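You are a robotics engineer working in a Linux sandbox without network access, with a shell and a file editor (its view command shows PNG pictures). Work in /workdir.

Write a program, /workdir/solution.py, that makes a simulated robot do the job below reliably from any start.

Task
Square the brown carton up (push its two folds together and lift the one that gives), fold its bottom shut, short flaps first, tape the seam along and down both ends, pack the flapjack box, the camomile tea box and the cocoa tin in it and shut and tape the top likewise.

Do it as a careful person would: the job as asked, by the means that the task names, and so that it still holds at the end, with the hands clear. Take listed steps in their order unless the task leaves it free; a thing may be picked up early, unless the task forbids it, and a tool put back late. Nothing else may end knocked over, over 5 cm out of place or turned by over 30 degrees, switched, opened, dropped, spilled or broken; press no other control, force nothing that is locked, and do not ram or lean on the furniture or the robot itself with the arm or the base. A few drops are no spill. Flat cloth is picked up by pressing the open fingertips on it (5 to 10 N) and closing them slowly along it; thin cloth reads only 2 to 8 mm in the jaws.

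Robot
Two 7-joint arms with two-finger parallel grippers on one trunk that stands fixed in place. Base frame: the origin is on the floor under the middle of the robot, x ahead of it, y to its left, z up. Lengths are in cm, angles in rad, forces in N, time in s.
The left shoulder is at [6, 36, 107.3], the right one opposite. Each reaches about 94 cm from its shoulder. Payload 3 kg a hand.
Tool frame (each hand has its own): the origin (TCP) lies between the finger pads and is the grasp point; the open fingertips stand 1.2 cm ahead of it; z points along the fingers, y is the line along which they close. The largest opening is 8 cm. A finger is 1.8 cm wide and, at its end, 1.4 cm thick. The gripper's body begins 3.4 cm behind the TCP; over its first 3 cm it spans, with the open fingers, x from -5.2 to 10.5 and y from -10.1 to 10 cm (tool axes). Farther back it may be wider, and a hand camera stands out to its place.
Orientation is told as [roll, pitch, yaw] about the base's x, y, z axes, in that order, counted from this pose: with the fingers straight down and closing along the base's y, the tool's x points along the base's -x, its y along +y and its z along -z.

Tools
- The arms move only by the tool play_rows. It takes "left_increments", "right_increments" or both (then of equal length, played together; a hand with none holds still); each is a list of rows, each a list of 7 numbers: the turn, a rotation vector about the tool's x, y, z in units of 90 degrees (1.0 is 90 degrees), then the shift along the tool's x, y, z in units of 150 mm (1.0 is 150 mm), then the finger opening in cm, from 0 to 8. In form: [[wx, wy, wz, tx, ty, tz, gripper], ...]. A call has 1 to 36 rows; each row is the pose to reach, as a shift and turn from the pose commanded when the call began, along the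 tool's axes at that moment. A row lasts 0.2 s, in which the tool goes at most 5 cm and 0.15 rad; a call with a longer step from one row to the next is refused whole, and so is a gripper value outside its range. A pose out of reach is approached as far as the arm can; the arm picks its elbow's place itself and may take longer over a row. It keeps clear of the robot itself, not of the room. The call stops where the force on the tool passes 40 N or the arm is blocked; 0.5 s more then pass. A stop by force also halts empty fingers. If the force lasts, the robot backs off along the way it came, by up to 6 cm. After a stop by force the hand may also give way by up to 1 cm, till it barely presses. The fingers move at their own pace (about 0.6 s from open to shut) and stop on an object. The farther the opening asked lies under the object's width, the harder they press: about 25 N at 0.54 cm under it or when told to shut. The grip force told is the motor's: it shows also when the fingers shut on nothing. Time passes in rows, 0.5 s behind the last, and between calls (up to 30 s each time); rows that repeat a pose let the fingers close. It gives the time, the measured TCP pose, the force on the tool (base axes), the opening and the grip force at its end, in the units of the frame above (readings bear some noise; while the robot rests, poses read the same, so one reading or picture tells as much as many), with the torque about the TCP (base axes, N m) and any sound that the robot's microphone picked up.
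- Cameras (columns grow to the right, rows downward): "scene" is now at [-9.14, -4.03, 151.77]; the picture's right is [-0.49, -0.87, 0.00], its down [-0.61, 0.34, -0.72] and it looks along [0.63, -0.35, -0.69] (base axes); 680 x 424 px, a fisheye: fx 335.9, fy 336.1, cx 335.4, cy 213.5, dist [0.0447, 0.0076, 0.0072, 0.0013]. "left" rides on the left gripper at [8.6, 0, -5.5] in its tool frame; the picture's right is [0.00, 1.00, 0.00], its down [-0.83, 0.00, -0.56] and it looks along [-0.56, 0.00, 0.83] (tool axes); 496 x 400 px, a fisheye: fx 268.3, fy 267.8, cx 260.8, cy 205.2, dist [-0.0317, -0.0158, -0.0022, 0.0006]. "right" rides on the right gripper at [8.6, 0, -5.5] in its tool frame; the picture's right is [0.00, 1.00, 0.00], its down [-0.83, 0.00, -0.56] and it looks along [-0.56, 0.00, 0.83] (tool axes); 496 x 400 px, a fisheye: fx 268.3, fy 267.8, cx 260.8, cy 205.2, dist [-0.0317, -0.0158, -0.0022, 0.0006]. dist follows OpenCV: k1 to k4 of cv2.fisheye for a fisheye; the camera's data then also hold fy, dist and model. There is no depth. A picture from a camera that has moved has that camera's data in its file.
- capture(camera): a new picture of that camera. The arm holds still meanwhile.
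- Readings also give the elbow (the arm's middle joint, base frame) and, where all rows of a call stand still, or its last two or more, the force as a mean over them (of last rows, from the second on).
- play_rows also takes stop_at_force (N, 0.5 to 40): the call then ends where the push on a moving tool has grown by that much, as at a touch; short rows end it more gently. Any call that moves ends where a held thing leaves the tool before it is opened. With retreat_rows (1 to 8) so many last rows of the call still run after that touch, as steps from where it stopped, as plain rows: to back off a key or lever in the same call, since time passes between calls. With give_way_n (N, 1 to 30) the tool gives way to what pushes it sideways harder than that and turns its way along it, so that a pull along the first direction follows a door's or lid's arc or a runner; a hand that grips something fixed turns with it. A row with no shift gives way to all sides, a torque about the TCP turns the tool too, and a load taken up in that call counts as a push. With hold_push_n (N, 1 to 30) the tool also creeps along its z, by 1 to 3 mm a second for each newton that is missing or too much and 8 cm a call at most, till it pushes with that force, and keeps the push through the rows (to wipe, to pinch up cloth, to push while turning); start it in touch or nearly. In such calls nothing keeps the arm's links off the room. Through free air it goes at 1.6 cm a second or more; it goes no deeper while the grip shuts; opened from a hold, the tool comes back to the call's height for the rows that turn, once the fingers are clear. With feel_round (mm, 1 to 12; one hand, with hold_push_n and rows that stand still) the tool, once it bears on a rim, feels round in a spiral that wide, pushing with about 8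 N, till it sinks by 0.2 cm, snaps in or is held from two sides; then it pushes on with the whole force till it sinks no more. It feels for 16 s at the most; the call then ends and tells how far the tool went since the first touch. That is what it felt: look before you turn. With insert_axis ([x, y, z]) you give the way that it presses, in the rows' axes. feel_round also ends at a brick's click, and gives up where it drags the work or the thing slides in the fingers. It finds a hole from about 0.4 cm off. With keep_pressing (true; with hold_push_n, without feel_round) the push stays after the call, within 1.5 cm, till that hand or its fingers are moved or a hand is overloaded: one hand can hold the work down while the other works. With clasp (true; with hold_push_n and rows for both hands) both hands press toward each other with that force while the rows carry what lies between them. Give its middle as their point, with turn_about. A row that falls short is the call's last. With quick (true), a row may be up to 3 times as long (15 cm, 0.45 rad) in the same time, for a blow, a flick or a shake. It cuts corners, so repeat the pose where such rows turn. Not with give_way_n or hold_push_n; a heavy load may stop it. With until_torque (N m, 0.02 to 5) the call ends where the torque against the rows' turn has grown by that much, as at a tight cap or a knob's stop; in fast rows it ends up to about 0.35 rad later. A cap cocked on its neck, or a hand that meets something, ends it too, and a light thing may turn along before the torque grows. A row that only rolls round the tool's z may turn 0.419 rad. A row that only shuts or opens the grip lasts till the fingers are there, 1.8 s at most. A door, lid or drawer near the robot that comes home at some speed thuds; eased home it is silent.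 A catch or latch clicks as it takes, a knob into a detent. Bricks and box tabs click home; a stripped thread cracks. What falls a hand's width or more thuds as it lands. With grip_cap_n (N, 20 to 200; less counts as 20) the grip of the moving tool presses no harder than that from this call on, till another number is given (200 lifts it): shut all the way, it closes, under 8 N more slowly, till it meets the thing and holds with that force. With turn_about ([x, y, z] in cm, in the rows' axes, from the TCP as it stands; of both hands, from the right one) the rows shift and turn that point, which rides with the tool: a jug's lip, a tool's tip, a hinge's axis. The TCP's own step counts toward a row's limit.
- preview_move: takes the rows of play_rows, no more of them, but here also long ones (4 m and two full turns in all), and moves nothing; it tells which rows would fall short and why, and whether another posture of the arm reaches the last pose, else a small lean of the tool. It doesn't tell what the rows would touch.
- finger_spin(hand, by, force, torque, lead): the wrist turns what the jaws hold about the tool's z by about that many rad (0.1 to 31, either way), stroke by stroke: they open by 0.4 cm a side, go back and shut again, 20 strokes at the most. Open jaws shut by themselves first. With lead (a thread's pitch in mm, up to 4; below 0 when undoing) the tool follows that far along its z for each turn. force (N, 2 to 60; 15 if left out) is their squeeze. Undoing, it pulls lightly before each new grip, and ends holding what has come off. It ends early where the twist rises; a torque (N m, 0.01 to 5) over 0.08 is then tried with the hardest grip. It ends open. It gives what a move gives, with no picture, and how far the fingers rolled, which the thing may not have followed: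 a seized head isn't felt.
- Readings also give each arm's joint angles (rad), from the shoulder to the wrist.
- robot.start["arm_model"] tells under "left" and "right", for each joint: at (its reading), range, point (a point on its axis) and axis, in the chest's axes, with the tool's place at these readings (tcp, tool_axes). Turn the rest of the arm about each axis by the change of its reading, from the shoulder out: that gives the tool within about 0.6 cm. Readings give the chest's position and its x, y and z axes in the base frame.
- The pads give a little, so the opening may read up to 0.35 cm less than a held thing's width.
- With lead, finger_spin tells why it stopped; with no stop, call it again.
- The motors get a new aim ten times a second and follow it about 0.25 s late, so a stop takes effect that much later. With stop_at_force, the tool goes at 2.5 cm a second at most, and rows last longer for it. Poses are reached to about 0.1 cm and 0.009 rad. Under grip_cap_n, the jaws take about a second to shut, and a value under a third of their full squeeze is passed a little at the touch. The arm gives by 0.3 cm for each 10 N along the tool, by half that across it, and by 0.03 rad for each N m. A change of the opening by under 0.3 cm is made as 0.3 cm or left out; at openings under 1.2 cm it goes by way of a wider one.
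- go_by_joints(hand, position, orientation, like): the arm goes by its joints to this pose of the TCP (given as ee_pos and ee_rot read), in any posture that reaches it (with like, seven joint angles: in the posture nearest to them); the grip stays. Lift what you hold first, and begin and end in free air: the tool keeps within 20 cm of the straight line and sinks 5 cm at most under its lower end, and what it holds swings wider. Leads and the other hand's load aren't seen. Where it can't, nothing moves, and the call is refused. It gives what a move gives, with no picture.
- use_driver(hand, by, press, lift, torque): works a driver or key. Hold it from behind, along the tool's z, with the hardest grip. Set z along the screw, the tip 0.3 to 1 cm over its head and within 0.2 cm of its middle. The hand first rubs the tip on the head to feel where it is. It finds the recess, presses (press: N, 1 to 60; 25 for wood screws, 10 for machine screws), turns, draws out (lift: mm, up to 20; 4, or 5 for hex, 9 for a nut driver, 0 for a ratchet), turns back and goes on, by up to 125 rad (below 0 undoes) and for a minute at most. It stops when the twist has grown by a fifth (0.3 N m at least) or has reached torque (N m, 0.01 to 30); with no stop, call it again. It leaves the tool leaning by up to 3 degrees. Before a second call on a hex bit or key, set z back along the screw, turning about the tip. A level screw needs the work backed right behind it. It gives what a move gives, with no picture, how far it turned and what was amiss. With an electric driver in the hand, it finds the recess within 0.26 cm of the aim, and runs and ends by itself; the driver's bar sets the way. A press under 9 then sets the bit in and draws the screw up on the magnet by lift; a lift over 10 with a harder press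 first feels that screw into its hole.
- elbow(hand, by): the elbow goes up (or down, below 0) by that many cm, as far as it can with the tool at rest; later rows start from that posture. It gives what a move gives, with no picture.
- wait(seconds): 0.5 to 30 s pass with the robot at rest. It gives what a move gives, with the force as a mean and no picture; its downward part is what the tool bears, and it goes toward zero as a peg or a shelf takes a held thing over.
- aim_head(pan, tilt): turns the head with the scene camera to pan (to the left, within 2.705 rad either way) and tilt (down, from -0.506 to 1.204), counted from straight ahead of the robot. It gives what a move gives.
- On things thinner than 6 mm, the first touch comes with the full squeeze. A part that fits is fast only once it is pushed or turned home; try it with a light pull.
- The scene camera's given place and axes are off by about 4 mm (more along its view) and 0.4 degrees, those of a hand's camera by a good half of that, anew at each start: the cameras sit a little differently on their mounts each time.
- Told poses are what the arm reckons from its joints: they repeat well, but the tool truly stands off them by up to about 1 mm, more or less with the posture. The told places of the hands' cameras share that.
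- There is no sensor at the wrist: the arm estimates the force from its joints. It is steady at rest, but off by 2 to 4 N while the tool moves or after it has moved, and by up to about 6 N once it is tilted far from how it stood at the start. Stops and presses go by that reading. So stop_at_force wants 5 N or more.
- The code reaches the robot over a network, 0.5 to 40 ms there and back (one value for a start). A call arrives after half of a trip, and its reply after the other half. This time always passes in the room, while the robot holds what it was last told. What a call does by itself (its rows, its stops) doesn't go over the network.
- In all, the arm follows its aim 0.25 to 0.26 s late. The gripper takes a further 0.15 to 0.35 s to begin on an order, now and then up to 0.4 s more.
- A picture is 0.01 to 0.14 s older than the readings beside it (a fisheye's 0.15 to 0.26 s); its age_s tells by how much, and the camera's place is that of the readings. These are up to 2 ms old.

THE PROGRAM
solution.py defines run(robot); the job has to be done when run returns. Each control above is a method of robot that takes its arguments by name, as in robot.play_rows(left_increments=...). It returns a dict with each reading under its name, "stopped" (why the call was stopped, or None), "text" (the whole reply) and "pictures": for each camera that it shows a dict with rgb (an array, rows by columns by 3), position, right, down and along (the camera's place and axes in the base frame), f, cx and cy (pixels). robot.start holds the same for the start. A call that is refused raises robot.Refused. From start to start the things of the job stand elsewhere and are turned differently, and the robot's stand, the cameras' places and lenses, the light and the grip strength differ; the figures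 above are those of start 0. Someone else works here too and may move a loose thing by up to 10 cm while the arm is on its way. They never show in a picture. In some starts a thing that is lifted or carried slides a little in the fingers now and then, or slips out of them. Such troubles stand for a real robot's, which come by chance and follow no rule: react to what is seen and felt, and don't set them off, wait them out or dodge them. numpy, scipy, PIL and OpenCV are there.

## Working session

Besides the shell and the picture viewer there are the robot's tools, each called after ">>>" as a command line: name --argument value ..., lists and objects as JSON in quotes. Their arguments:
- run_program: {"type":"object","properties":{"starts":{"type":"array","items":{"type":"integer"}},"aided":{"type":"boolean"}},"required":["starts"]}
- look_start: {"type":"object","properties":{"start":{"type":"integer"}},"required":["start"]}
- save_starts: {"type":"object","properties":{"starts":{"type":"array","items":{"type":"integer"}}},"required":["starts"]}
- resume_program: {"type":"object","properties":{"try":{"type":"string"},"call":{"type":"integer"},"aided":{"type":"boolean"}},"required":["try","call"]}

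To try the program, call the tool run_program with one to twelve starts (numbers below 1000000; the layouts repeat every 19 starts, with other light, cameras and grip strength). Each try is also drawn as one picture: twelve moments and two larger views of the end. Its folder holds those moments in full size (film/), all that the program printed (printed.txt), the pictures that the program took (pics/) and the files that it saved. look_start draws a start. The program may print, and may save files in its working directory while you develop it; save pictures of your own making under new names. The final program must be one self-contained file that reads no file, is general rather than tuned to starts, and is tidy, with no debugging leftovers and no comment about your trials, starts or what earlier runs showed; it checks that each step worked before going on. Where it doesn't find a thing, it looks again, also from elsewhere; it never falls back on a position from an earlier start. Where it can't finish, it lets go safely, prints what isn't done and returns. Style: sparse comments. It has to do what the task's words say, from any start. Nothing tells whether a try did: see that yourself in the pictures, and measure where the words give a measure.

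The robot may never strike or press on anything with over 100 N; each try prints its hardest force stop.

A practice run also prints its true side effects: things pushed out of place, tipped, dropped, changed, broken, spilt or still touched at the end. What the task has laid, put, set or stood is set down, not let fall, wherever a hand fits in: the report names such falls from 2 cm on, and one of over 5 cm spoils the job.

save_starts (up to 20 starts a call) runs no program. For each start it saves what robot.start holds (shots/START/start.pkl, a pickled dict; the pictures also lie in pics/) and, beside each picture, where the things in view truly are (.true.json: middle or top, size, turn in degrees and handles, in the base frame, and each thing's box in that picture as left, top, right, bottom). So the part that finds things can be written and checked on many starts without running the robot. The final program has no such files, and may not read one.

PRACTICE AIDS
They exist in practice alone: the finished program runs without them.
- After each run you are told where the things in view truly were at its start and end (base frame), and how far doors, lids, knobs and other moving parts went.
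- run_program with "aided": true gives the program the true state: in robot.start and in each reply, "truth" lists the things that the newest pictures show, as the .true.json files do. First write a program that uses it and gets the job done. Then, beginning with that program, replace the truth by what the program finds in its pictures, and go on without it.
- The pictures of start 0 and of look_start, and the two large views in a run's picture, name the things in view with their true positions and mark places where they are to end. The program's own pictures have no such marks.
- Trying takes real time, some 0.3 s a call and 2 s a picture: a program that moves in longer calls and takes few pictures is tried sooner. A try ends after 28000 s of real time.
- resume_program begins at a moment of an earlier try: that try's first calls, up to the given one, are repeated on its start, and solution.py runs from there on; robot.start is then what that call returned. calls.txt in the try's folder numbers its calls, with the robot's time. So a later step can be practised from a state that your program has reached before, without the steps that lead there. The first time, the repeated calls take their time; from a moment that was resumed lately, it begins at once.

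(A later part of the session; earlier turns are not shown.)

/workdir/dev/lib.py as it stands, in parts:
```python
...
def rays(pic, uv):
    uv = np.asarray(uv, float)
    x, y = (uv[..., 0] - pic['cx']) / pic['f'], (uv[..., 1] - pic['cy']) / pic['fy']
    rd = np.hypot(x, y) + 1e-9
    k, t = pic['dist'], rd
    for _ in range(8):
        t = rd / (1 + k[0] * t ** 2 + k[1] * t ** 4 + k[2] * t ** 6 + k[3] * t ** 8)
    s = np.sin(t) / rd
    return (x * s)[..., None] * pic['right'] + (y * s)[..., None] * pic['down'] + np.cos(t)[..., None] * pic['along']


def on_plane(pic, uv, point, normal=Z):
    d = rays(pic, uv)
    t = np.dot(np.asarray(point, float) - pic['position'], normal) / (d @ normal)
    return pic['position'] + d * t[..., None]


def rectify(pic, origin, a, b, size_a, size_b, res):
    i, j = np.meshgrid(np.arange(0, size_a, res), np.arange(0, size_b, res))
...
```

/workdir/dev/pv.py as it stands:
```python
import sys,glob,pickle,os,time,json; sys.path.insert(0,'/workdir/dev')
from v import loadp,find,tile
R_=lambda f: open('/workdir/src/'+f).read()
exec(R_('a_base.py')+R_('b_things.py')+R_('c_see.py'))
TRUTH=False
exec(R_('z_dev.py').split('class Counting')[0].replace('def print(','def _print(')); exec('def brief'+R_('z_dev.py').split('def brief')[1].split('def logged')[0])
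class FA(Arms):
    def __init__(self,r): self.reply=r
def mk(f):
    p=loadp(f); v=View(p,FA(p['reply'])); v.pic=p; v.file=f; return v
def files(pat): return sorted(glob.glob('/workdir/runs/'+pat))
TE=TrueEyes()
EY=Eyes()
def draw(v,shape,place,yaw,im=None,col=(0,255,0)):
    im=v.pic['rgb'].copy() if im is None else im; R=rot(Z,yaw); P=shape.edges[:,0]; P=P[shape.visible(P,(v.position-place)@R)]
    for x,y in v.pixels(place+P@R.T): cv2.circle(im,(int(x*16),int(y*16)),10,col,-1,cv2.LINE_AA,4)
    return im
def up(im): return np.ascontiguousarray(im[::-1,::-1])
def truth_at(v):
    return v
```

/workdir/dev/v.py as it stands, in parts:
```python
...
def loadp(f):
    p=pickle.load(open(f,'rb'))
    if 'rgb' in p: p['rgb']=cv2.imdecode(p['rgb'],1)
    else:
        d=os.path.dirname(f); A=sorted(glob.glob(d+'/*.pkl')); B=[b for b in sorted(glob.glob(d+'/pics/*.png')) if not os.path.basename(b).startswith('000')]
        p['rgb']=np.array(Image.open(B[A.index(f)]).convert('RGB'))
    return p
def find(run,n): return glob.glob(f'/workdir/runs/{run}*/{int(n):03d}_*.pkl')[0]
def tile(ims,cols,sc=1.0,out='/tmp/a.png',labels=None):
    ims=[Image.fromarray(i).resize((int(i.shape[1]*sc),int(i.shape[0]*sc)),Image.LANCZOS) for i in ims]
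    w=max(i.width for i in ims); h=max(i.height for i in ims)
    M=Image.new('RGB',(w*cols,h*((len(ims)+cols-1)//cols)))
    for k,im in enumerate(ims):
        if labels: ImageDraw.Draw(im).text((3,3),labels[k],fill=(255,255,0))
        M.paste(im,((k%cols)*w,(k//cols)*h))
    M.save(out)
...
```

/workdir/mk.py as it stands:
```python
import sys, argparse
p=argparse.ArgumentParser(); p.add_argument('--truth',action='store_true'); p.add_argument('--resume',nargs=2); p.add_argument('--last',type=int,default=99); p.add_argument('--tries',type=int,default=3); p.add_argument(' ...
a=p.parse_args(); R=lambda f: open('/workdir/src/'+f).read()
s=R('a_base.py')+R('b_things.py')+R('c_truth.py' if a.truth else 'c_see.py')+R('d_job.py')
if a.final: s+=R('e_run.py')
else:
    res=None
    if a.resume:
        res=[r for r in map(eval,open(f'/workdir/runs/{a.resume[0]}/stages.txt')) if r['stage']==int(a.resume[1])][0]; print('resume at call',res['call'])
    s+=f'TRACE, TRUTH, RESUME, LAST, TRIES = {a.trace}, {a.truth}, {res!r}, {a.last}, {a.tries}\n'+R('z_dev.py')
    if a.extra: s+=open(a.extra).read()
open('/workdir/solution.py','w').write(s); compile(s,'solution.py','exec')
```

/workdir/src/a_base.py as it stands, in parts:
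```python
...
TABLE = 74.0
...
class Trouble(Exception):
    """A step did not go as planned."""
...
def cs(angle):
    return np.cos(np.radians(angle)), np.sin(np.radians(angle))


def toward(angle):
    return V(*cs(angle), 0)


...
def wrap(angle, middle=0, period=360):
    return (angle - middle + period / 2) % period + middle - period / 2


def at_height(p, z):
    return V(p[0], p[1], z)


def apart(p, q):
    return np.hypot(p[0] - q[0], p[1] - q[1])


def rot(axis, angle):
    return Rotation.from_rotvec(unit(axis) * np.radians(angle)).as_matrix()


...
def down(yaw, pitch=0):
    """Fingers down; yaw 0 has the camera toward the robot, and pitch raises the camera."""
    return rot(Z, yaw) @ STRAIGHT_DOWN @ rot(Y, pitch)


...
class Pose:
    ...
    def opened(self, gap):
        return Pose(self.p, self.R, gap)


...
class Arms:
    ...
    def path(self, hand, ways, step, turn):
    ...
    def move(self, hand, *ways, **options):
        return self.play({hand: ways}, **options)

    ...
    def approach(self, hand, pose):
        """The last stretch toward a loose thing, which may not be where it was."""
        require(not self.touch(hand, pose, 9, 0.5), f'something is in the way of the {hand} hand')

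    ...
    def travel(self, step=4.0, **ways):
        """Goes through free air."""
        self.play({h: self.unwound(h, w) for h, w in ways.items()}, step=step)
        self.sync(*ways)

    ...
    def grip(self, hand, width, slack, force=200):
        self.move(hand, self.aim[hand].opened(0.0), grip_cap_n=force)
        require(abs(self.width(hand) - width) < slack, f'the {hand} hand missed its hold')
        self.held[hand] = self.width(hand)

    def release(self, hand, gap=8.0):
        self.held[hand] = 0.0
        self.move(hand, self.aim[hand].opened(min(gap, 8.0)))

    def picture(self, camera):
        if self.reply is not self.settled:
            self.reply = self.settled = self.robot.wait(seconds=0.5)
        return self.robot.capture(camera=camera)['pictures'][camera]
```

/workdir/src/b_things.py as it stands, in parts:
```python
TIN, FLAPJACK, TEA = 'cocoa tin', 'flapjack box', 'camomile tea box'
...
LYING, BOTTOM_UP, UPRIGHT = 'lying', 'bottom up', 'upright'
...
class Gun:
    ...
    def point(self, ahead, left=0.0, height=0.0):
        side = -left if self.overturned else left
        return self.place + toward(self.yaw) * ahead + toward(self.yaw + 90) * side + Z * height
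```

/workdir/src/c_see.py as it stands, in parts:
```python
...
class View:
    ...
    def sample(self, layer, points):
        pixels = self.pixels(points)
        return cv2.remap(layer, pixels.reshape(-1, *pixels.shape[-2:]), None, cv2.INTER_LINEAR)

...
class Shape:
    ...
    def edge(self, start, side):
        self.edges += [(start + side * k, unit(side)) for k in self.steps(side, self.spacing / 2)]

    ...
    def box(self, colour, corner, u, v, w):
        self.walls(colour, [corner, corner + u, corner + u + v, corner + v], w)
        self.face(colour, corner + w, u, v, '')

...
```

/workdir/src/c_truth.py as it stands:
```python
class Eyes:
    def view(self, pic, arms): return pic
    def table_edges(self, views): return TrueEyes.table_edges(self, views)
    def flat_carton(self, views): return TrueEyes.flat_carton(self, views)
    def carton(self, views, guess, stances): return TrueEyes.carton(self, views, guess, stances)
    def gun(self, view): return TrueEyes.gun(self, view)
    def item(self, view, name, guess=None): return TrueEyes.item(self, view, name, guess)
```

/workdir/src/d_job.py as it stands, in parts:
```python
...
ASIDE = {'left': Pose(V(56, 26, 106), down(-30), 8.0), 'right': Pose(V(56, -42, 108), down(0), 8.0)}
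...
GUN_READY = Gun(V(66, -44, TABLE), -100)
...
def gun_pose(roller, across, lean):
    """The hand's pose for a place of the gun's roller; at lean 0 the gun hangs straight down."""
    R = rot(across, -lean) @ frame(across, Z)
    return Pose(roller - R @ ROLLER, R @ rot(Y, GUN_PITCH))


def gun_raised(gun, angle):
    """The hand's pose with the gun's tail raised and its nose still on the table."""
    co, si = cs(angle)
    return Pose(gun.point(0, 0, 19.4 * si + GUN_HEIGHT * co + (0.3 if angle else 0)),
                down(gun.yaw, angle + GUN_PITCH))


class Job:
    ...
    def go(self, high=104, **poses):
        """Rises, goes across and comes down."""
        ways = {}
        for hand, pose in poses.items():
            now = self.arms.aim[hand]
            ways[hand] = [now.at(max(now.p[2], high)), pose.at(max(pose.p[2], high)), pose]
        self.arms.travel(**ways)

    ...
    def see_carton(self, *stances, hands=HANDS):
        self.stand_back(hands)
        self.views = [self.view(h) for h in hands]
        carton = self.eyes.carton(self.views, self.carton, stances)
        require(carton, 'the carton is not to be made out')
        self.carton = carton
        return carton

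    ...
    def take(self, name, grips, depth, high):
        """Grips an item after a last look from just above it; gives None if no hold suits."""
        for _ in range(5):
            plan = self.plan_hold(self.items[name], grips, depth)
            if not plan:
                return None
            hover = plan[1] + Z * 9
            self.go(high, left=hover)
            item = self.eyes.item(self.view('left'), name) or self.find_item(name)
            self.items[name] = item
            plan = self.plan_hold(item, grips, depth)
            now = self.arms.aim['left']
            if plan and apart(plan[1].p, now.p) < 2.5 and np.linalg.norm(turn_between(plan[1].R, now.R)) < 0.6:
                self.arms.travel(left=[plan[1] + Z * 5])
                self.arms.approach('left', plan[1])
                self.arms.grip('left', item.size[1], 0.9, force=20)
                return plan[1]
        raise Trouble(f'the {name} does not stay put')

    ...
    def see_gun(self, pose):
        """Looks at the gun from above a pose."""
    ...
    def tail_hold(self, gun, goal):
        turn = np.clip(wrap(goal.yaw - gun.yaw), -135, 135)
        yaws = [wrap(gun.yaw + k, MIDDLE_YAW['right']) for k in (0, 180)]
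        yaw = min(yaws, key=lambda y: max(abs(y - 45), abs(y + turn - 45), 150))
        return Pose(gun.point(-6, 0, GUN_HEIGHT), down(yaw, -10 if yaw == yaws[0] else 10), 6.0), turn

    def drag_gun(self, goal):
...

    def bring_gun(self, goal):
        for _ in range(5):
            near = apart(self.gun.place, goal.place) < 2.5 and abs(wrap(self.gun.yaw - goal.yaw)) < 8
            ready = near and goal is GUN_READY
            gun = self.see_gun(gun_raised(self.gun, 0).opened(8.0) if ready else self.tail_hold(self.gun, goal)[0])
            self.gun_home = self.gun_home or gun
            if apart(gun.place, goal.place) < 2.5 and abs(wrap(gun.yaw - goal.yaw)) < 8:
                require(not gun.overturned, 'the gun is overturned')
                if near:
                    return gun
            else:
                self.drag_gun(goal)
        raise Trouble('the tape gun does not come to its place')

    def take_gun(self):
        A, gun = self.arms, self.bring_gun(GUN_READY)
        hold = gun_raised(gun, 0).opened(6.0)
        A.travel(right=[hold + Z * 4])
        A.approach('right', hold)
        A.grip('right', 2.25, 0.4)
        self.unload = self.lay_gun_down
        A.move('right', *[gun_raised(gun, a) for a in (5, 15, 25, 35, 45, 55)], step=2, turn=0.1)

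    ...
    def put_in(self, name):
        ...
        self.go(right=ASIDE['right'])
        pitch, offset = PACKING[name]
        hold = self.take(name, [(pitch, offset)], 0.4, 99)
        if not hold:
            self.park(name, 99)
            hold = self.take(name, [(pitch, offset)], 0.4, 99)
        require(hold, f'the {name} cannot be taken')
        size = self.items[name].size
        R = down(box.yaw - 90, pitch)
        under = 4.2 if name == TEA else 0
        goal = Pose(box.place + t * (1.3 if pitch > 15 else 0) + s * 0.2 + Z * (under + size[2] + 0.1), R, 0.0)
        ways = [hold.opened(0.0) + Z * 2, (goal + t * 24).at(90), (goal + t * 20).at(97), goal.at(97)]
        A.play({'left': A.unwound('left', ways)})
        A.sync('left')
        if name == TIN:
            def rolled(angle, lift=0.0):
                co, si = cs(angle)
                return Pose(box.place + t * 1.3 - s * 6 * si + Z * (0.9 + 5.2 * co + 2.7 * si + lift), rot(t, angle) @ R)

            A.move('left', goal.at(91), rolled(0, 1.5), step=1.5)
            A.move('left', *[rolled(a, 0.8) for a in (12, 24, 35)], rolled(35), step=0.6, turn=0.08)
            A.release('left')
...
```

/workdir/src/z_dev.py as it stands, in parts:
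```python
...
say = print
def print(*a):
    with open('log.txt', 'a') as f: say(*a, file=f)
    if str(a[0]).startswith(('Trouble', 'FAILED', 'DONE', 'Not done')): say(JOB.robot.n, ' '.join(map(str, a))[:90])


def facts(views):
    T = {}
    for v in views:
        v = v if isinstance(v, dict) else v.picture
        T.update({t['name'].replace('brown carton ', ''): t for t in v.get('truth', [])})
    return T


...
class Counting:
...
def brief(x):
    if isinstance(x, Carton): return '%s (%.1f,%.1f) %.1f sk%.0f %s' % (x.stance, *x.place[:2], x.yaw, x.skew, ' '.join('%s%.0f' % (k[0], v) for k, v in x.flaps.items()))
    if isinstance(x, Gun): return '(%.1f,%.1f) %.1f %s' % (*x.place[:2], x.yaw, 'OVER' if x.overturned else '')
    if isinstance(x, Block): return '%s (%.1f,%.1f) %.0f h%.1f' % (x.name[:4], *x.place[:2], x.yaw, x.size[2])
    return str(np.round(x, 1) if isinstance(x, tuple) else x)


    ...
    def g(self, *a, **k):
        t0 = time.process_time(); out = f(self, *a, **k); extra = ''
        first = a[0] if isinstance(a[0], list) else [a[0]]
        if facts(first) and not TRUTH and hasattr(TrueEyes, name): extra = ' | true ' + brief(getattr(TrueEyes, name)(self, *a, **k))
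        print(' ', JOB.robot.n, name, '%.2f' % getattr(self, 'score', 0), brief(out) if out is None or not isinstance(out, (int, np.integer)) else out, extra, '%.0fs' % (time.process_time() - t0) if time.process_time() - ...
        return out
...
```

```bash
cd /workdir && python - <<'E'
p='src/d_job.py'; s=open(p).read()
s=s.replace("""        R = down(box.yaw - 90, pitch)
        under = 4.2 if name == TEA else 0
        goal = Pose(box.place + t * (1.3 if pitch > 15 else 0) + s * 0.2 + Z * (under + size[2] + 0.1), R, 0.0)
""","""        R = down(box.yaw - 90, pitch)
        under = 4.2 if name == TEA else 0
        goal = Pose(box.place + t * (1.3 if pitch > 15 else 0) + s * 0.2 + Z * (under + size[2] + 0.1), R, 0.0)
        if name == FLAPJACK:
            goal = Pose(goal.p - s * 0.6, rot(t, 4.5) @ R, 0.0)
""")
s=s.replace("""    def bring_gun(self, goal):
""","""    def flip_gun(self):
        \"\"\"Lets the gun swing down from its tail, turns it about its length and lays it down again.\"\"\"
        A, gun = self.arms, self.gun

        def raised(angle, spin, lift=0.0):
            co, si = cs(angle)
            return Pose(gun.point(19.4 - 28.7 * co, 0, 28.7 * si + 2.6 * co + lift),
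                        down(gun.yaw, -30) @ rot(Z, -spin))

        hold = raised(0, 0).opened(5.0)
        A.travel(right=[hold + Z * 5])
        A.approach('right', hold)
        A.grip('right', 2.25, 0.4, force=20)
        A.move('right', *[raised(a, 0) for a in range(10, 61, 10)], raised(60, 0, 4), step=2.5)
        A.move('right', *[raised(60, spin, 4) for spin in (60, 120, 180)])
        A.move('right', *[raised(a, 180) for a in range(60, -1, -10)], step=2)
        A.release('right', 5.0)
        self.gun = replace(gun, overturned=False)
        A.travel(right=[A.aim['right'] + Z * 10])

    def bring_gun(self, goal):
""")
old=s[s.index("        for _ in range(5):\n            near = apart(self.gun.place"):s.index("    def take_gun(self):")]
new='''        for _ in range(8):
            expected = self.gun.lies_at(GUN_READY)
            gun = self.see_gun(gun_raised(self.gun, 0).opened(8.0) if expected else self.tail_hold(self.gun, goal)[0])
            self.gun_home = self.gun_home or gun
            if not gun.lies_at(GUN_READY if gun.overturned else goal):
                self.drag_gun(GUN_READY if gun.overturned else goal)
            elif expected and gun.overturned:
                self.flip_gun()
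            elif expected or goal is not GUN_READY and not gun.overturned:
                return gun
        raise Trouble('the tape gun does not come to its place')

'''
s=s.replace(old,new); open(p,'w').write(s)
p='src/b_things.py'; s=open(p).read()
s=s.replace("""        return self.place + toward(self.yaw) * ahead + toward(self.yaw + 90) * side + Z * height
""","""        return self.place + toward(self.yaw) * ahead + toward(self.yaw + 90) * side + Z * height

    def lies_at(self, other):
        return apart(self.place, other.place) < 2.5 and abs(wrap(self.yaw - other.yaw)) < 8
""")
open(p,'w').write(s)
E
cat > dev/x_drop.py <<'E'
_steps = Job.steps
def drop(self, k):
    A = self.arms; box = self.see_carton(BOTTOM_UP); self.go(left=ASIDE['left'])
    self.take_gun(); s, t = box.along, box.across
    end = at_height(box.place + s * 15, (85.3, 92.6)[k % 2] - 0.8)
    ways = A.path('right', [gun_pose(at_height(end - t * 22, TABLE + 9), t, 0), gun_pose(end - t * 10, t, -30), gun_pose(end, t, -30), gun_pose(end - Z * 4, t, -66)], 3, 0.1)
    n = int(len(ways) * (0.15 + 0.85 * ((k * 0.382) % 1)))
    A.held['right'] = 0; self.unload = None
    A.move('right', *ways[:n], ways[n - 1].opened(6.0), ways[n - 1], step=3.01, turn=0.101)
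    A.move('right', A.aim['right'] + Z * 8)
    T = facts([A.picture('scene'), A.picture('right')]); g = T.get('red tape gun', {})
    say('drop', k, n, len(ways), {q: g.get(q) for q in ('centre', 'yaw', 'tilt')})
    self.bring_gun(GUN_READY)
def steps(self):
    k0 = int(self.robot.start['left_ee_pos'][0] * 100) % 17
    return _steps(self)[:4] + [('drop %d' % k, lambda k=k: drop(self, k0 + k)) for k in range(4)]
Job.steps = steps
E
python mk.py --tries 1 --extra dev/x_drop.py
```

```text
(no output)
```

>>> run_program --starts '[16,17,18,6]' --aided true

```text
start 16: the program ran to its end; ended at 283 s after 139 calls; force stops 0; side effects: none; picture: runs/065_start16/film.png
truly, at the start (base frame, cm): brown carton middle [69.0, -30.2, 74.2], turned -85.0 degrees; flapjack box middle [69.4, -3.5, 76.1], turned 75.0 degrees; brown carton inside top [64.0, -30.7, 81.8], turned -85.0 degrees; camomile tea box middle [69.4, 13.3, 76.4], turned -134.0 degrees; cocoa tin middle [53.3, -3.2, 76.8], turned 31.0 degrees; brown carton front bottom flap middle [59.6, -31.1, 74.2], turned to 0.0 degrees (shut 90.0, open 0.0); brown carton back bottom flap middle [61.0, -46.0, 75.1], turned to 0.0 degrees (shut 90.0, open 0.0); brown carton left bottom flap middle [59.7, -27.6, 74.8], turned to 0.0 degrees (shut 90.0, open 0.0); brown carton back wall middle [70.4, -45.1, 75.1], turned to 178.0 degrees (shut 90.0, open 0.0); brown carton left wall middle [68.6, -26.7, 74.8], turned to 2.0 degrees (shut 90.0, open 0.0); brown carton left top flap middle [77.6, -25.9, 74.8], turned to 0.0 degrees (shut 90.0, open 0.0); brown carton front top flap middle [78.3, -29.3, 74.2], turned to 0.0 degrees (shut 90.0, open 0.0); brown carton back top flap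 middle [79.7, -44.3, 75.1], turned to 0.0 degrees (shut 90.0, open 0.0)
truly, at the end (base frame, cm): brown carton middle [58.0, -9.5, 87.1], turned -28.0 degrees; flapjack box middle [75.0, 30.6, 76.1], turned 91.0 degrees; brown carton inside top [61.6, -2.7, 92.1], turned -28.0 degrees; camomile tea box middle [65.6, 30.8, 76.4], turned -90.0 degrees; cocoa tin middle [56.1, 30.5, 76.8], turned 1.0 degrees; brown carton left bottom flap middle [52.1, 2.3, 96.1], turned to 0.0 degrees (shut 90.0, open 0.0); brown carton back bottom flap middle [66.1, 3.8, 96.5], turned to -1.8 degrees (shut 90.0, open 0.0); brown carton right bottom flap middle [69.0, -6.4, 94.0], turned to 63.2 degrees (shut 90.0, open 0.0); brown carton front bottom flap middle [58.0, -9.5, 96.5], turned to -0.0 degrees (shut 90.0, open 0.0); brown carton right wall middle [71.9, -8.1, 87.1], turned to 86.3 degrees (shut 90.0, open 0.0); brown carton left wall middle [52.1, 2.3, 87.1], turned to 86.3 degrees (shut 90.0, open 0.0); brown carton back wall middle [66.0, 3.7, 87.1], turned to 93.7 degrees (shut 90.0, open 0.0); brown carton left top flap middle [52.1, 2.3, 78.2], turned to 0.0 degrees (shut 90.0, open 0.0); brown carton right top flap middle [71.9, -8.2, 78.2], turned to -0.0 degrees (shut 90.0, open 0.0); brown carton back top flap middle [66.0, 3.6, 77.8], turned to 0.3 degrees (shut 90.0, open 0.0); brown carton front top flap middle [58.0, -9.4, 77.8], turned to 1.1 degrees (shut 90.0, open 0.0)
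truly, parts that move: brown carton front bottom flap turns from 90 (shut) to 0 (open) degrees: 0 at the start, -0.1 to 0.2 on the way, -0 at the end; brown carton back bottom flap turns from 90 (shut) to 0 (open) degrees: 0 at the start, -2.1 to 0 on the way, -1.8 at the end; brown carton left bottom flap turns from 90 (shut) to 0 (open) degrees: 0 at the start, 0 to 0 on the way, 0 at the end; brown carton back wall turns from 90 (shut) to 0 (open) degrees: 178 at the start, 88.5 to 178 on the way, 93.7 at the end; brown carton left wall turns from 90 (shut) to 0 (open) degrees: 2 at the start, 2 to 91.5 on the way, 86.3 at the end; brown carton left top flap turns from 90 (shut) to 0 (open) degrees: 0 at the start, 0 to 0 on the way, 0 at the end; brown carton front top flap turns from 90 (shut) to 0 (open) degrees: 0 at the start, 0 to 1.6 on the way, 1.1 at the end; brown carton back top flap turns from 90 (shut) to 0 (open) degrees: 0 at the start, 0 to 0.3 on the way, 0.3 at the end
drop 7 18 25 {'centre': [90.1, -7.4, 76.9], 'yaw': 159.0, 'tilt': 0}
138 Trouble: the right hand fell short
139 FAILED drop 0

start 17: the program ran to its end; ended at 181 s after 109 calls; force stops 1, the hardest at 40 N; side effects: none; picture: runs/065_start17/film.png
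truly, at the start (base frame, cm): flapjack box middle [59.2, 14.5, 76.1], turned -151.0 degrees; brown carton inside top [72.8, -17.6, 81.8], turned -132.0 degrees; camomile tea box middle [76.8, 4.7, 76.4], turned 124.0 degrees; cocoa tin middle [56.4, -13.4, 76.8], turned -89.0 degrees; brown carton right bottom flap middle [57.5, -28.7, 74.4], turned to -0.0 degrees (shut 90.0, open 0.0); brown carton back bottom flap middle [59.5, -25.8, 75.1], turned to 0.0 degrees (shut 90.0, open 0.0); brown carton back wall middle [66.5, -32.1, 75.1], turned to 178.0 degrees (shut 90.0, open 0.0); brown carton back top flap middle [73.6, -38.3, 75.1], turned to 0.0 degrees (shut 90.0, open 0.0); brown carton front bottom flap middle [69.5, -14.6, 74.2], turned to 0.0 degrees (shut 90.0, open 0.0); brown carton left bottom flap middle [72.1, -12.3, 74.8], turned to 0.0 degrees (shut 90.0, open 0.0); brown carton left wall middle [78.8, -18.2, 74.8], turned to 2.0 degrees (shut 90.0, open 0.0); brown carton front top flap middle [83.5, -27.1, 74.2], turned to 0.0 degrees (shut 90.0, open 0.0); red tape gun middle [70.2, -63.0, 76.9], turned -15.0 degrees
truly, at the end (base frame, cm): brown carton middle [70.8, -12.8, 74.2], turned -139.0 degrees; flapjack box middle [55.9, 32.9, 76.1], turned -90.0 degrees; brown carton inside top [67.6, -9.0, 81.8], turned -139.0 degrees; camomile tea box middle [75.1, 31.8, 76.4], turned 91.0 degrees; cocoa tin middle [65.5, 33.0, 76.8], turned -134.0 degrees; brown carton back wall middle [59.5, -22.6, 75.1], turned to 178.0 degrees (shut 90.0, open 0.0); brown carton left wall middle [73.5, -10.5, 74.8], turned to 2.0 degrees (shut 90.0, open 0.0); brown carton back bottom flap middle [53.4, -15.6, 75.1], turned to 0.0 degrees (shut 90.0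, open 0.0); brown carton back top flap middle [65.7, -29.7, 75.1], turned to 0.0 degrees (shut 90.0, open 0.0); brown carton front bottom flap middle [64.7, -5.7, 74.2], turned to 0.0 degrees (shut 90.0, open 0.0); brown carton front top flap middle [77.0, -19.9, 74.2], turned to 0.0 degrees (shut 90.0, open 0.0); brown carton left bottom flap middle [67.6, -3.7, 74.8], turned to 0.0 degrees (shut 90.0, open 0.0); brown carton left top flap middle [79.4, -17.3, 74.8], turned to 0.0 degrees (shut 90.0, open 0.0)
truly, parts that move: brown carton right bottom flap turns from 90 (shut) to 0 (open) degrees: -0 at the start, -0 to -0 on the way, -0 at the end; brown carton back bottom flap turns from 90 (shut) to 0 (open) degrees: 0 at the start, 0 to 0 on the way, 0 at the end; brown carton back wall turns from 90 (shut) to 0 (open) degrees: 178 at the start, 178 to 178 on the way, 178 at the end; brown carton back top flap turns from 90 (shut) to 0 (open) degrees: 0 at the start, 0 to 0 on the way, 0 at the end; brown carton front bottom flap turns from 90 (shut) to 0 (open) degrees: 0 at the start, 0 to 0 on the way, 0 at the end; brown carton left bottom flap turns from 90 (shut) to 0 (open) degrees: 0 at the start, 0 to 0 on the way, 0 at the end; brown carton left wall turns from 90 (shut) to 0 (open) degrees: 2 at the start, 2 to 2 on the way, 2 at the end; brown carton front top flap turns from 90 (shut) to 0 (open) degrees: 0 at the start, 0 to 0 on the way, 0 at the end
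34 Trouble: stopped in row 15 (left hand): the held thing left the tool; the commanded pose i
48 Trouble: stopped in row 4 (left hand): the held thing left the tool; the commanded pose is
107 Trouble: the flat carton does not slide into place
109 FAILED square the carton up

start 18: the program ran to its end; ended at 300 s after 149 calls; force stops 0; side effects: none; picture: runs/065_start18/film.png
truly, at the start (base frame, cm): brown carton middle [64.1, -24.8, 74.2], turned -67.0 degrees; flapjack box middle [66.6, 19.5, 76.1], turned 26.0 degrees; brown carton inside top [59.6, -26.7, 81.8], turned -67.0 degrees; camomile tea box middle [82.1, 7.9, 76.4], turned -139.0 degrees; cocoa tin middle [69.7, 4.4, 76.8], turned -72.0 degrees; brown carton back bottom flap middle [61.4, -42.2, 75.1], turned to 0.0 degrees (shut 90.0, open 0.0); brown carton front bottom flap middle [55.5, -28.5, 74.2], turned to 0.0 degrees (shut 90.0, open 0.0); brown carton left bottom flap middle [54.5, -25.1, 74.8], turned to 0.0 degrees (shut 90.0, open 0.0); brown carton back wall middle [70.0, -38.5, 75.1], turned to 178.0 degrees (shut 90.0, open 0.0); brown carton left wall middle [62.7, -21.5, 74.8], turned to 2.0 degrees (shut 90.0, open 0.0); brown carton back top flap middle [78.6, -34.8, 75.1], turned to 0.0 degrees (shut 90.0, open 0.0); red tape gun middle [74.4, -58.0, 76.9], turned 17.0 degrees; brown carton front top flap middle [72.7, -21.1, 74.2], turned to 0.0 degrees (shut 90.0, open 0.0); brown carton left top flap middle [71.0, -18.0, 74.8], turned to 0.0 degrees (shut 90.0, open 0.0)
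truly, at the end (base frame, cm): brown carton middle [57.8, -9.3, 87.1], turned -28.0 degrees; flapjack box middle [65.6, 32.8, 76.1], turned 91.0 degrees; brown carton inside top [61.4, -2.6, 92.1], turned -28.0 degrees; camomile tea box middle [75.1, 33.1, 76.4], turned -89.0 degrees; cocoa tin middle [56.1, 33.1, 76.8], turned -102.0 degrees; brown carton right bottom flap middle [69.3, -6.5, 94.6], turned to 54.1 degrees (shut 90.0, open 0.0); brown carton front bottom flap middle [57.8, -9.4, 96.5], turned to -0.5 degrees (shut 90.0, open 0.0); brown carton left bottom flap middle [52.1, 2.4, 96.1], turned to 0.0 degrees (shut 90.0, open 0.0); brown carton back bottom flap middle [66.3, 3.7, 96.5], turned to -3.1 degrees (shut 90.0, open 0.0); brown carton right wall middle [71.9, -8.1, 87.1], turned to 84.8 degrees (shut 90.0, open 0.0); brown carton left wall middle [52.1, 2.4, 87.1], turned to 84.8 degrees (shut 90.0, open 0.0); brown carton back wall middle [66.2, 3.6, 87.1], turned to 95.2 degrees (shut 90.0, open 0.0); brown carton right top flap middle [71.9, -8.1, 78.2], turned to -0.0 degrees (shut 90.0, open 0.0); brown carton left top flap middle [52.1, 2.4, 78.2], turned to 0.0 degrees (shut 90.0, open 0.0); red tape gun middle [66.8, -38.2, 76.7], turned -126.0 degrees; brown carton back top flap middle [66.1, 3.5, 77.8], turned to 0.7 degrees (shut 90.0, open 0.0)
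truly, parts that move: brown carton back bottom flap turns from 90 (shut) to 0 (open) degrees: 0 at the start, -3.1 to 0.3 on the way, -3.1 at the end; brown carton front bottom flap turns from 90 (shut) to 0 (open) degrees: 0 at the start, -0.6 to 0.7 on the way, -0.5 at the end; brown carton left bottom flap turns from 90 (shut) to 0 (open) degrees: 0 at the start, 0 to 0 on the way, 0 at the end; brown carton back wall turns from 90 (shut) to 0 (open) degrees: 178 at the start, 88.6 to 178 on the way, 95.2 at the end; brown carton left wall turns from 90 (shut) to 0 (open) degrees: 2 at the start, 2 to 91.4 on the way, 84.8 at the end; brown carton back top flap turns from 90 (shut) to 0 (open) degrees: 0 at the start, 0 to 0.7 on the way, 0.7 at the end; brown carton front top flap turns from 90 (shut) to 0 (open) degrees: 0 at the start, 0 to 2.6 on the way, 1.3 at the end; brown carton left top flap turns from 90 (shut) to 0 (open) degrees: 0 at the start, 0 to 0 on the way, 0 at the end
drop 0 3 24 {'centre': [66.8, -38.2, 76.7], 'yaw': -126.0, 'tilt': 176}
148 Trouble: the tape gun is not to be seen
149 FAILED drop 0

start 6: the program ran to its end; ended at 310 s after 155 calls; force stops 0; side effects: none; picture: runs/065_start6/film.png
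truly, at the start (base frame, cm): flapjack box middle [79.0, 13.9, 76.1], turned -83.0 degrees; brown carton inside top [70.6, -10.2, 81.8], turned -122.0 degrees; camomile tea box middle [92.0, 15.0, 76.4], turned -123.0 degrees; cocoa tin middle [60.7, 12.8, 76.8], turned 177.0 degrees; brown carton back bottom flap middle [58.8, -20.5, 75.1], turned to 0.0 degrees (shut 90.0, open 0.0); brown carton back wall middle [66.8, -25.5, 75.1], turned to 178.0 degrees (shut 90.0, open 0.0); brown carton right bottom flap middle [57.3, -23.7, 74.4], turned to -0.0 degrees (shut 90.0, open 0.0); brown carton back top flap middle [74.7, -30.5, 75.1], turned to 0.0 degrees (shut 90.0, open 0.0); brown carton front bottom flap middle [66.8, -7.8, 74.2], turned to 0.0 degrees (shut 90.0, open 0.0); brown carton left bottom flap middle [69.0, -5.1, 74.8], turned to 0.0 degrees (shut 90.0, open 0.0); brown carton left wall middle [76.6, -9.9, 74.8], turned to 2.0 degrees (shut 90.0, open 0.0); brown carton front top flap middle [82.7, -17.8, 74.2], turned to 0.0 degrees (shut 90.0, open 0.0); brown carton left top flap middle [84.2, -14.7, 74.8], turned to 0.0 degrees (shut 90.0, open 0.0)
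truly, at the end (base frame, cm): brown carton middle [57.3, -9.4, 87.1], turned -28.0 degrees; flapjack box middle [78.4, 33.0, 76.1], turned -90.0 degrees; brown carton inside top [60.9, -2.6, 92.1], turned -28.0 degrees; camomile tea box middle [69.0, 33.2, 76.4], turned 90.0 degrees; cocoa tin middle [59.5, 33.2, 76.8], turned 147.0 degrees; brown carton left bottom flap middle [52.0, 2.1, 96.1], turned to -0.0 degrees (shut 90.0, open 0.0); brown carton back bottom flap middle [66.6, 3.3, 96.5], turned to -4.8 degrees (shut 90.0, open 0.0); brown carton front bottom flap middle [57.3, -9.4, 96.5], turned to 0.1 degrees (shut 90.0, open 0.0); red tape gun middle [70.5, -24.2, 78.9], turned 168.0 degrees; brown carton right bottom flap middle [69.7, -7.0, 95.1], turned to 42.6 degrees (shut 90.0, open 0.0); brown carton left wall middle [52.0, 2.1, 87.1], turned to 81.4 degrees (shut 90.0, open 0.0); brown carton back wall middle [66.4, 3.0, 87.1], turned to 98.6 degrees (shut 90.0, open 0.0); brown carton right wall middle [71.7, -8.5, 87.1], turned to 81.4 degrees (shut 90.0, open 0.0); brown carton left top flap middle [52.0, 2.1, 78.2], turned to 0.0 degrees (shut 90.0, open 0.0); brown carton back top flap middle [66.4, 3.0, 77.8], turned to 0.4 degrees (shut 90.0, open 0.0); brown carton right top flap middle [71.7, -8.5, 78.2], turned to -0.0 degrees (shut 90.0, open 0.0)
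truly, parts that move: brown carton back bottom flap turns from 90 (shut) to 0 (open) degrees: 0 at the start, -4.8 to 0 on the way, -4.8 at the end; brown carton back wall turns from 90 (shut) to 0 (open) degrees: 178 at the start, 88.6 to 178 on the way, 98.6 at the end; brown carton right bottom flap turns from 90 (shut) to 0 (open) degrees: -0 at the start, -0 to 48.2 on the way, 42.6 at the end; brown carton back top flap turns from 90 (shut) to 0 (open) degrees: 0 at the start, 0 to 0.4 on the way, 0.4 at the end; brown carton front bottom flap turns from 90 (shut) to 0 (open) degrees: 0 at the start, 0 to 1.2 on the way, 0.1 at the end; brown carton left bottom flap turns from 90 (shut) to 0 (open) degrees: 0 at the start, 0 to 0 on the way, -0 at the end; brown carton left wall turns from 90 (shut) to 0 (open) degrees: 2 at the start, 2 to 91.4 on the way, 81.4 at the end; brown carton front top flap turns from 90 (shut) to 0 (open) degrees: 0 at the start, 0 to 3.9 on the way, 1.2 at the end
drop 14 10 24 {'centre': [70.5, -24.2, 78.9], 'yaw': 168.0, 'tilt': 90}
154 Trouble: the right hand fell short
155 FAILED drop 0
```

```bash
cd /workdir
sed -n '8,60p' runs/065_start17/log.txt | cut -c1-165; for s in 16 18 6; do tail -9 runs/065_start$s/log.txt | grep -v "grip\|FAILED" | cut -c1-150; ls runs/065_start$s/*.pkl | tail -7 | xargs -n1 basename | tr '\n' ' '; echo; done
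```

```text
== 1 clear the table 5
  9 item 0.82 flap (59.4,14.4) 28 h4.2  | true flap (59.2,14.5) -151 h4.2 
    grip left 4.6 18.2
  19 item 1.08 camo (77.0,4.9) 124 h4.8  | true camo (76.8,4.7) 124 h4.8 
    grip left 5.08 17.6
  29 item 0.85 coco (56.7,-13.4) 0 h5.6  | true coco (56.4,-13.4) -89 h5.6 
    grip left 5.33 17.7
  STOP 33 stopped in row 15 (left hand): the held thing left the tool; the commanded pose is now the measured one
  at 33 ['clear_table:903', 'park:872', 'set_aside:889', 'play:177', 'require:24'] [-0.2  2.1 -1.3] [ 1.6 -0.8  1. ] 2.83 8.0 [62.8 18.7 84.5] [ 56.  -42.  108.1]
Trouble: stopped in row 15 (left hand): the held thing left the tool; the commanded pose is now the measured one
  40 item 0.55 coco (62.1,13.7) 0 h5.6  | true coco (62.2,13.8) -101 h5.6 
  43 item 0.84 coco (62.4,13.9) 0 h5.6  | true coco (62.2,13.8) -101 h5.6 
    grip left 5.36 18.8
  STOP 47 stopped in row 4 (left hand): the held thing left the tool; the commanded pose is now the measured one
  at 47 ['clear_table:903', 'park:872', 'set_aside:889', 'play:177', 'require:24'] [-0.4  0.4 -0.1] [ 0.7  0.4 -0.2] 3.55 8.0 [62.8 15.6 84.5] [ 56.  -41.9 108.1]
Trouble: stopped in row 4 (left hand): the held thing left the tool; the commanded pose is now the measured one
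  STOP 49 stopped in row 9 (left hand): the force on the tool passed its limit at 40 N (the readings are from after the 
  54 item 0.59 coco (62.6,13.8) 0 h5.6  | true coco (62.5,13.6) -103 h5.6 
  57 item 0.84 coco (62.7,13.7) 0 h5.6  | true coco (62.5,13.6) -103 h5.6 
    grip left 5.33 18.0
== 2 square the carton up 64
  67 flat_carton 1.27 lying (76.5,-20.8) -132.0 sk2   | true lying (76.5,-20.9) -132.0 sk2  
  74 flat_carton 1.28 lying (71.2,-13.4) -139.3 sk2   | true lying (71.2,-13.5) -139.0 sk2  
  81 flat_carton 1.28 lying (70.9,-12.8) -139.6 sk2   | true lying (70.9,-12.9) -139.0 sk2  
  88 flat_carton 1.28 lying (70.8,-12.7) -139.3 sk2   | true lying (70.8,-12.8) -139.0 sk2  
  95 flat_carton 1.28 lying (70.8,-12.7) -139.6 sk2   | true lying (70.8,-12.8) -139.0 sk2  
  102 flat_carton 1.28 lying (70.8,-12.7) -139.3 sk2   | true lying (70.8,-12.8) -139.0 sk2  
  at 106 ['run:1614', 'square_up:1021', 'slide_flat:943'] [0.8 1.9 0. ] [ 1.1  0.1 -0.3] 8.0 2.98 [ 56.   26.1 106. ] [ 65.  -17.5  79.1]
Trouble: the flat carton does not slide into place
FAILED square the carton up
  110 carton 1.05 bottom up (62.0,-3.1) -30.4 sk89 r4 l4 f69 n0  | true bottom up (62.0,-3.0) -28.0 sk86 r-0 l-2 n0 f63 5s
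  116 gun 1.15 (75.1,-70.3) 28.2   | true (74.6,-70.2) 28.0  
  127 gun 0.76 (66.0,-44.0) -99.6   | true (66.3,-43.5) -100.0  
  SHORT 137 ['right hand out of rean: row 15 (row 15: joint 5, 6 at its end (1 is at the shoulder); short by 1.2 cm and 0.14 rad)']
  at 137 ['run:1614', '<lambda>:1635', 'drop:1632', 'bring_gun:1185', 'see_gun:1136', 'go:750'] [ 1.9 -1.1  0.9] [ 0.   0.1 -2.8] 8.01 7.96 [ 56.   26
Trouble: the right hand fell short
109_left.pkl 110_right.pkl 116_right.pkl 127_right.pkl 135_scene.pkl 136_right.pkl 138_scene.pkl 
  127 gun 0.73 (66.0,-44.3) -99.5   | true (66.3,-44.1) -100.0  
  141 gun 0.25 None  | true (70.5,-35.7) -126.0 OVER 
  144 gun -0.06 None  | true (70.5,-35.7) -126.0 OVER 
  147 gun 0.31 None  | true (70.5,-35.7) -126.0 OVER 
  at 147 ['run:1614', '<lambda>:1635', 'drop:1632', 'bring_gun:1185', 'see_gun:1139', 'search:773'] [-0.4 -1.   0.8] [-1.9 -0.7  0.8] 8.02 8.02 [ 56.1
Trouble: the tape gun is not to be seen
127_right.pkl 135_scene.pkl 136_right.pkl 141_right.pkl 144_right.pkl 147_right.pkl 148_scene.pkl 
  126 carton 1.29 bottom up (61.9,-3.3) -28.9 sk83 r0 l-2 f42 n6  | true bottom up (61.9,-3.2) -28.0 sk81 r0 l-5 n-0 f43 4s
  132 gun 1.00 (80.3,-48.1) 11.6   | true (80.5,-47.8) 11.0  
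  143 gun 0.71 (65.8,-44.3) -99.1   | true (66.2,-44.3) -100.0  
  SHORT 153 ['right hand out of rean: row 18 (row 18: joint 5, 6 at its end (1 is at the shoulder); short by 0.6 cm and 0.157 rad)']
  at 153 ['run:1614', '<lambda>:1635', 'drop:1632', 'bring_gun:1185', 'see_gun:1136', 'go:750'] [-0.7 -1.5  0.1] [-0.9  0.2  1.9] 8.0 8.0 [ 56.1  26.1
Trouble: the right hand fell short
125_left.pkl 126_right.pkl 132_right.pkl 143_right.pkl 151_scene.pkl 152_right.pkl 154_scene.pkl 
```

```bash
cd /workdir && python dev/v.py 3 0.85 065_start18:141 147 065_start6:151 065_start16:135 065_start17:74 108
```

```text
Traceback (most recent call last):
  File "/workdir/dev/v.py", line 26, in <module>
    p=loadp(find(run,a)); im=p['rgb'][24:,100:596] if p['camera']=='scene' else p['rgb'][::-1,::-1]
            ~~~~^^^^^^^
  File "/workdir/dev/v.py", line 10, in find
    def find(run,n): return glob.glob(f'/workdir/runs/{run}*/{int(n):03d}_*.pkl')[0]
                            ~~~~~~~~~~~~~~~~~~~~~~~~~~~~~~~~~~~~~~~~~~~~~~~~~~~~~^^^
IndexError: list index out of range
```

View /tmp/a.png

```text
The path /tmp/a.png does not exist. Please provide a valid path.
```

```bash
cd /workdir && python dev/v.py 3 0.85 065_start18:141 147 065_start6:151 065_start16:135 065_start17:74 107
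```

```text
(no output)
```

View /tmp/a.png

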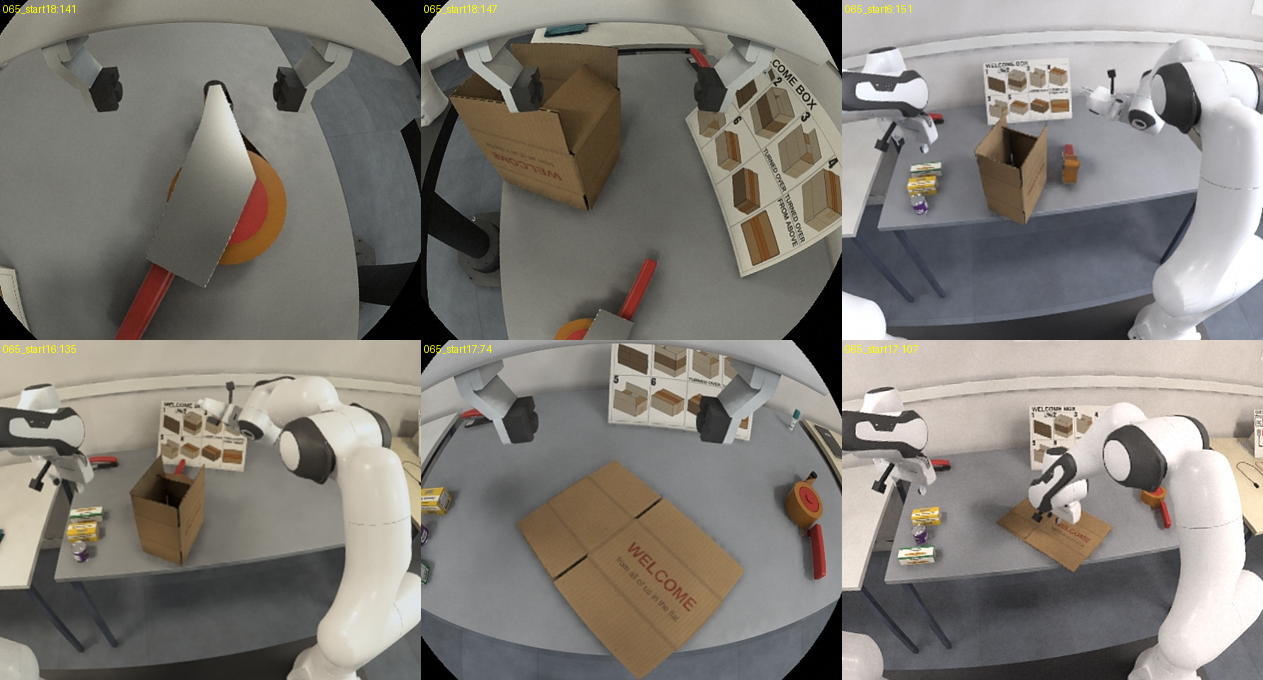

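```bash
cd /workdir && cat > /tmp/s.py <<'E'
exec(open('/workdir/dev/pv.py').read())
def ortho(v,g,h,sgn):
    a,l=np.arange(-13,22,0.04),np.arange(10,-7,-0.04)
    P=g.place+toward(g.yaw)*a[None,:,None]+toward(g.yaw+90)*sgn*l[:,None,None]+Z*h
    im=v.sample(v.pic['rgb'],P).copy()
    for x in range(-10,21,5): cv2.line(im,(int((x+13)/.04),0),(int((x+13)/.04),999),(255,255,0),1)
    for y in range(-5,10,5): cv2.line(im,(0,int((10-y)/.04)),(999,int((10-y)/.04)),(255,255,0),1)
    return im
v=mk(find('065_start18',141)); g=TE.gun(v); print(brief(g), v.position)
w=mk(find('065_start18',127)); k=TE.gun(w)
x=mk(find('065_start18',116)); m=EY.gun(x); print(brief(m),x.position)
tile([ortho(v,g,5.3,-1),ortho(w,k,5.3,1),ortho(x,m,5.3,1),up(loadp(find('065_start6',152))['rgb'])],2,0.72)
print([t for t in loadp(find('065_start6',151))['truth'] if 'gun' in t['name']])
E
python /tmp/s.py
```

```text
(70.5,-35.7) -126.0 OVER [ 67.1 -37.5  98.3]
(70.8,-60.8) 16.9  [ 56.3 -65.2  94.8]
[{'name': 'red tape gun', 'centre': [70.5, -24.2, 78.9], 'size': [30.7, 12.5, 5.8], 'yaw': 168.0, 'tilt': 90, 'foot_top_z': [67.6, 90.3], 'handles': [[79.6, -26.3, 77.2]]}]
```

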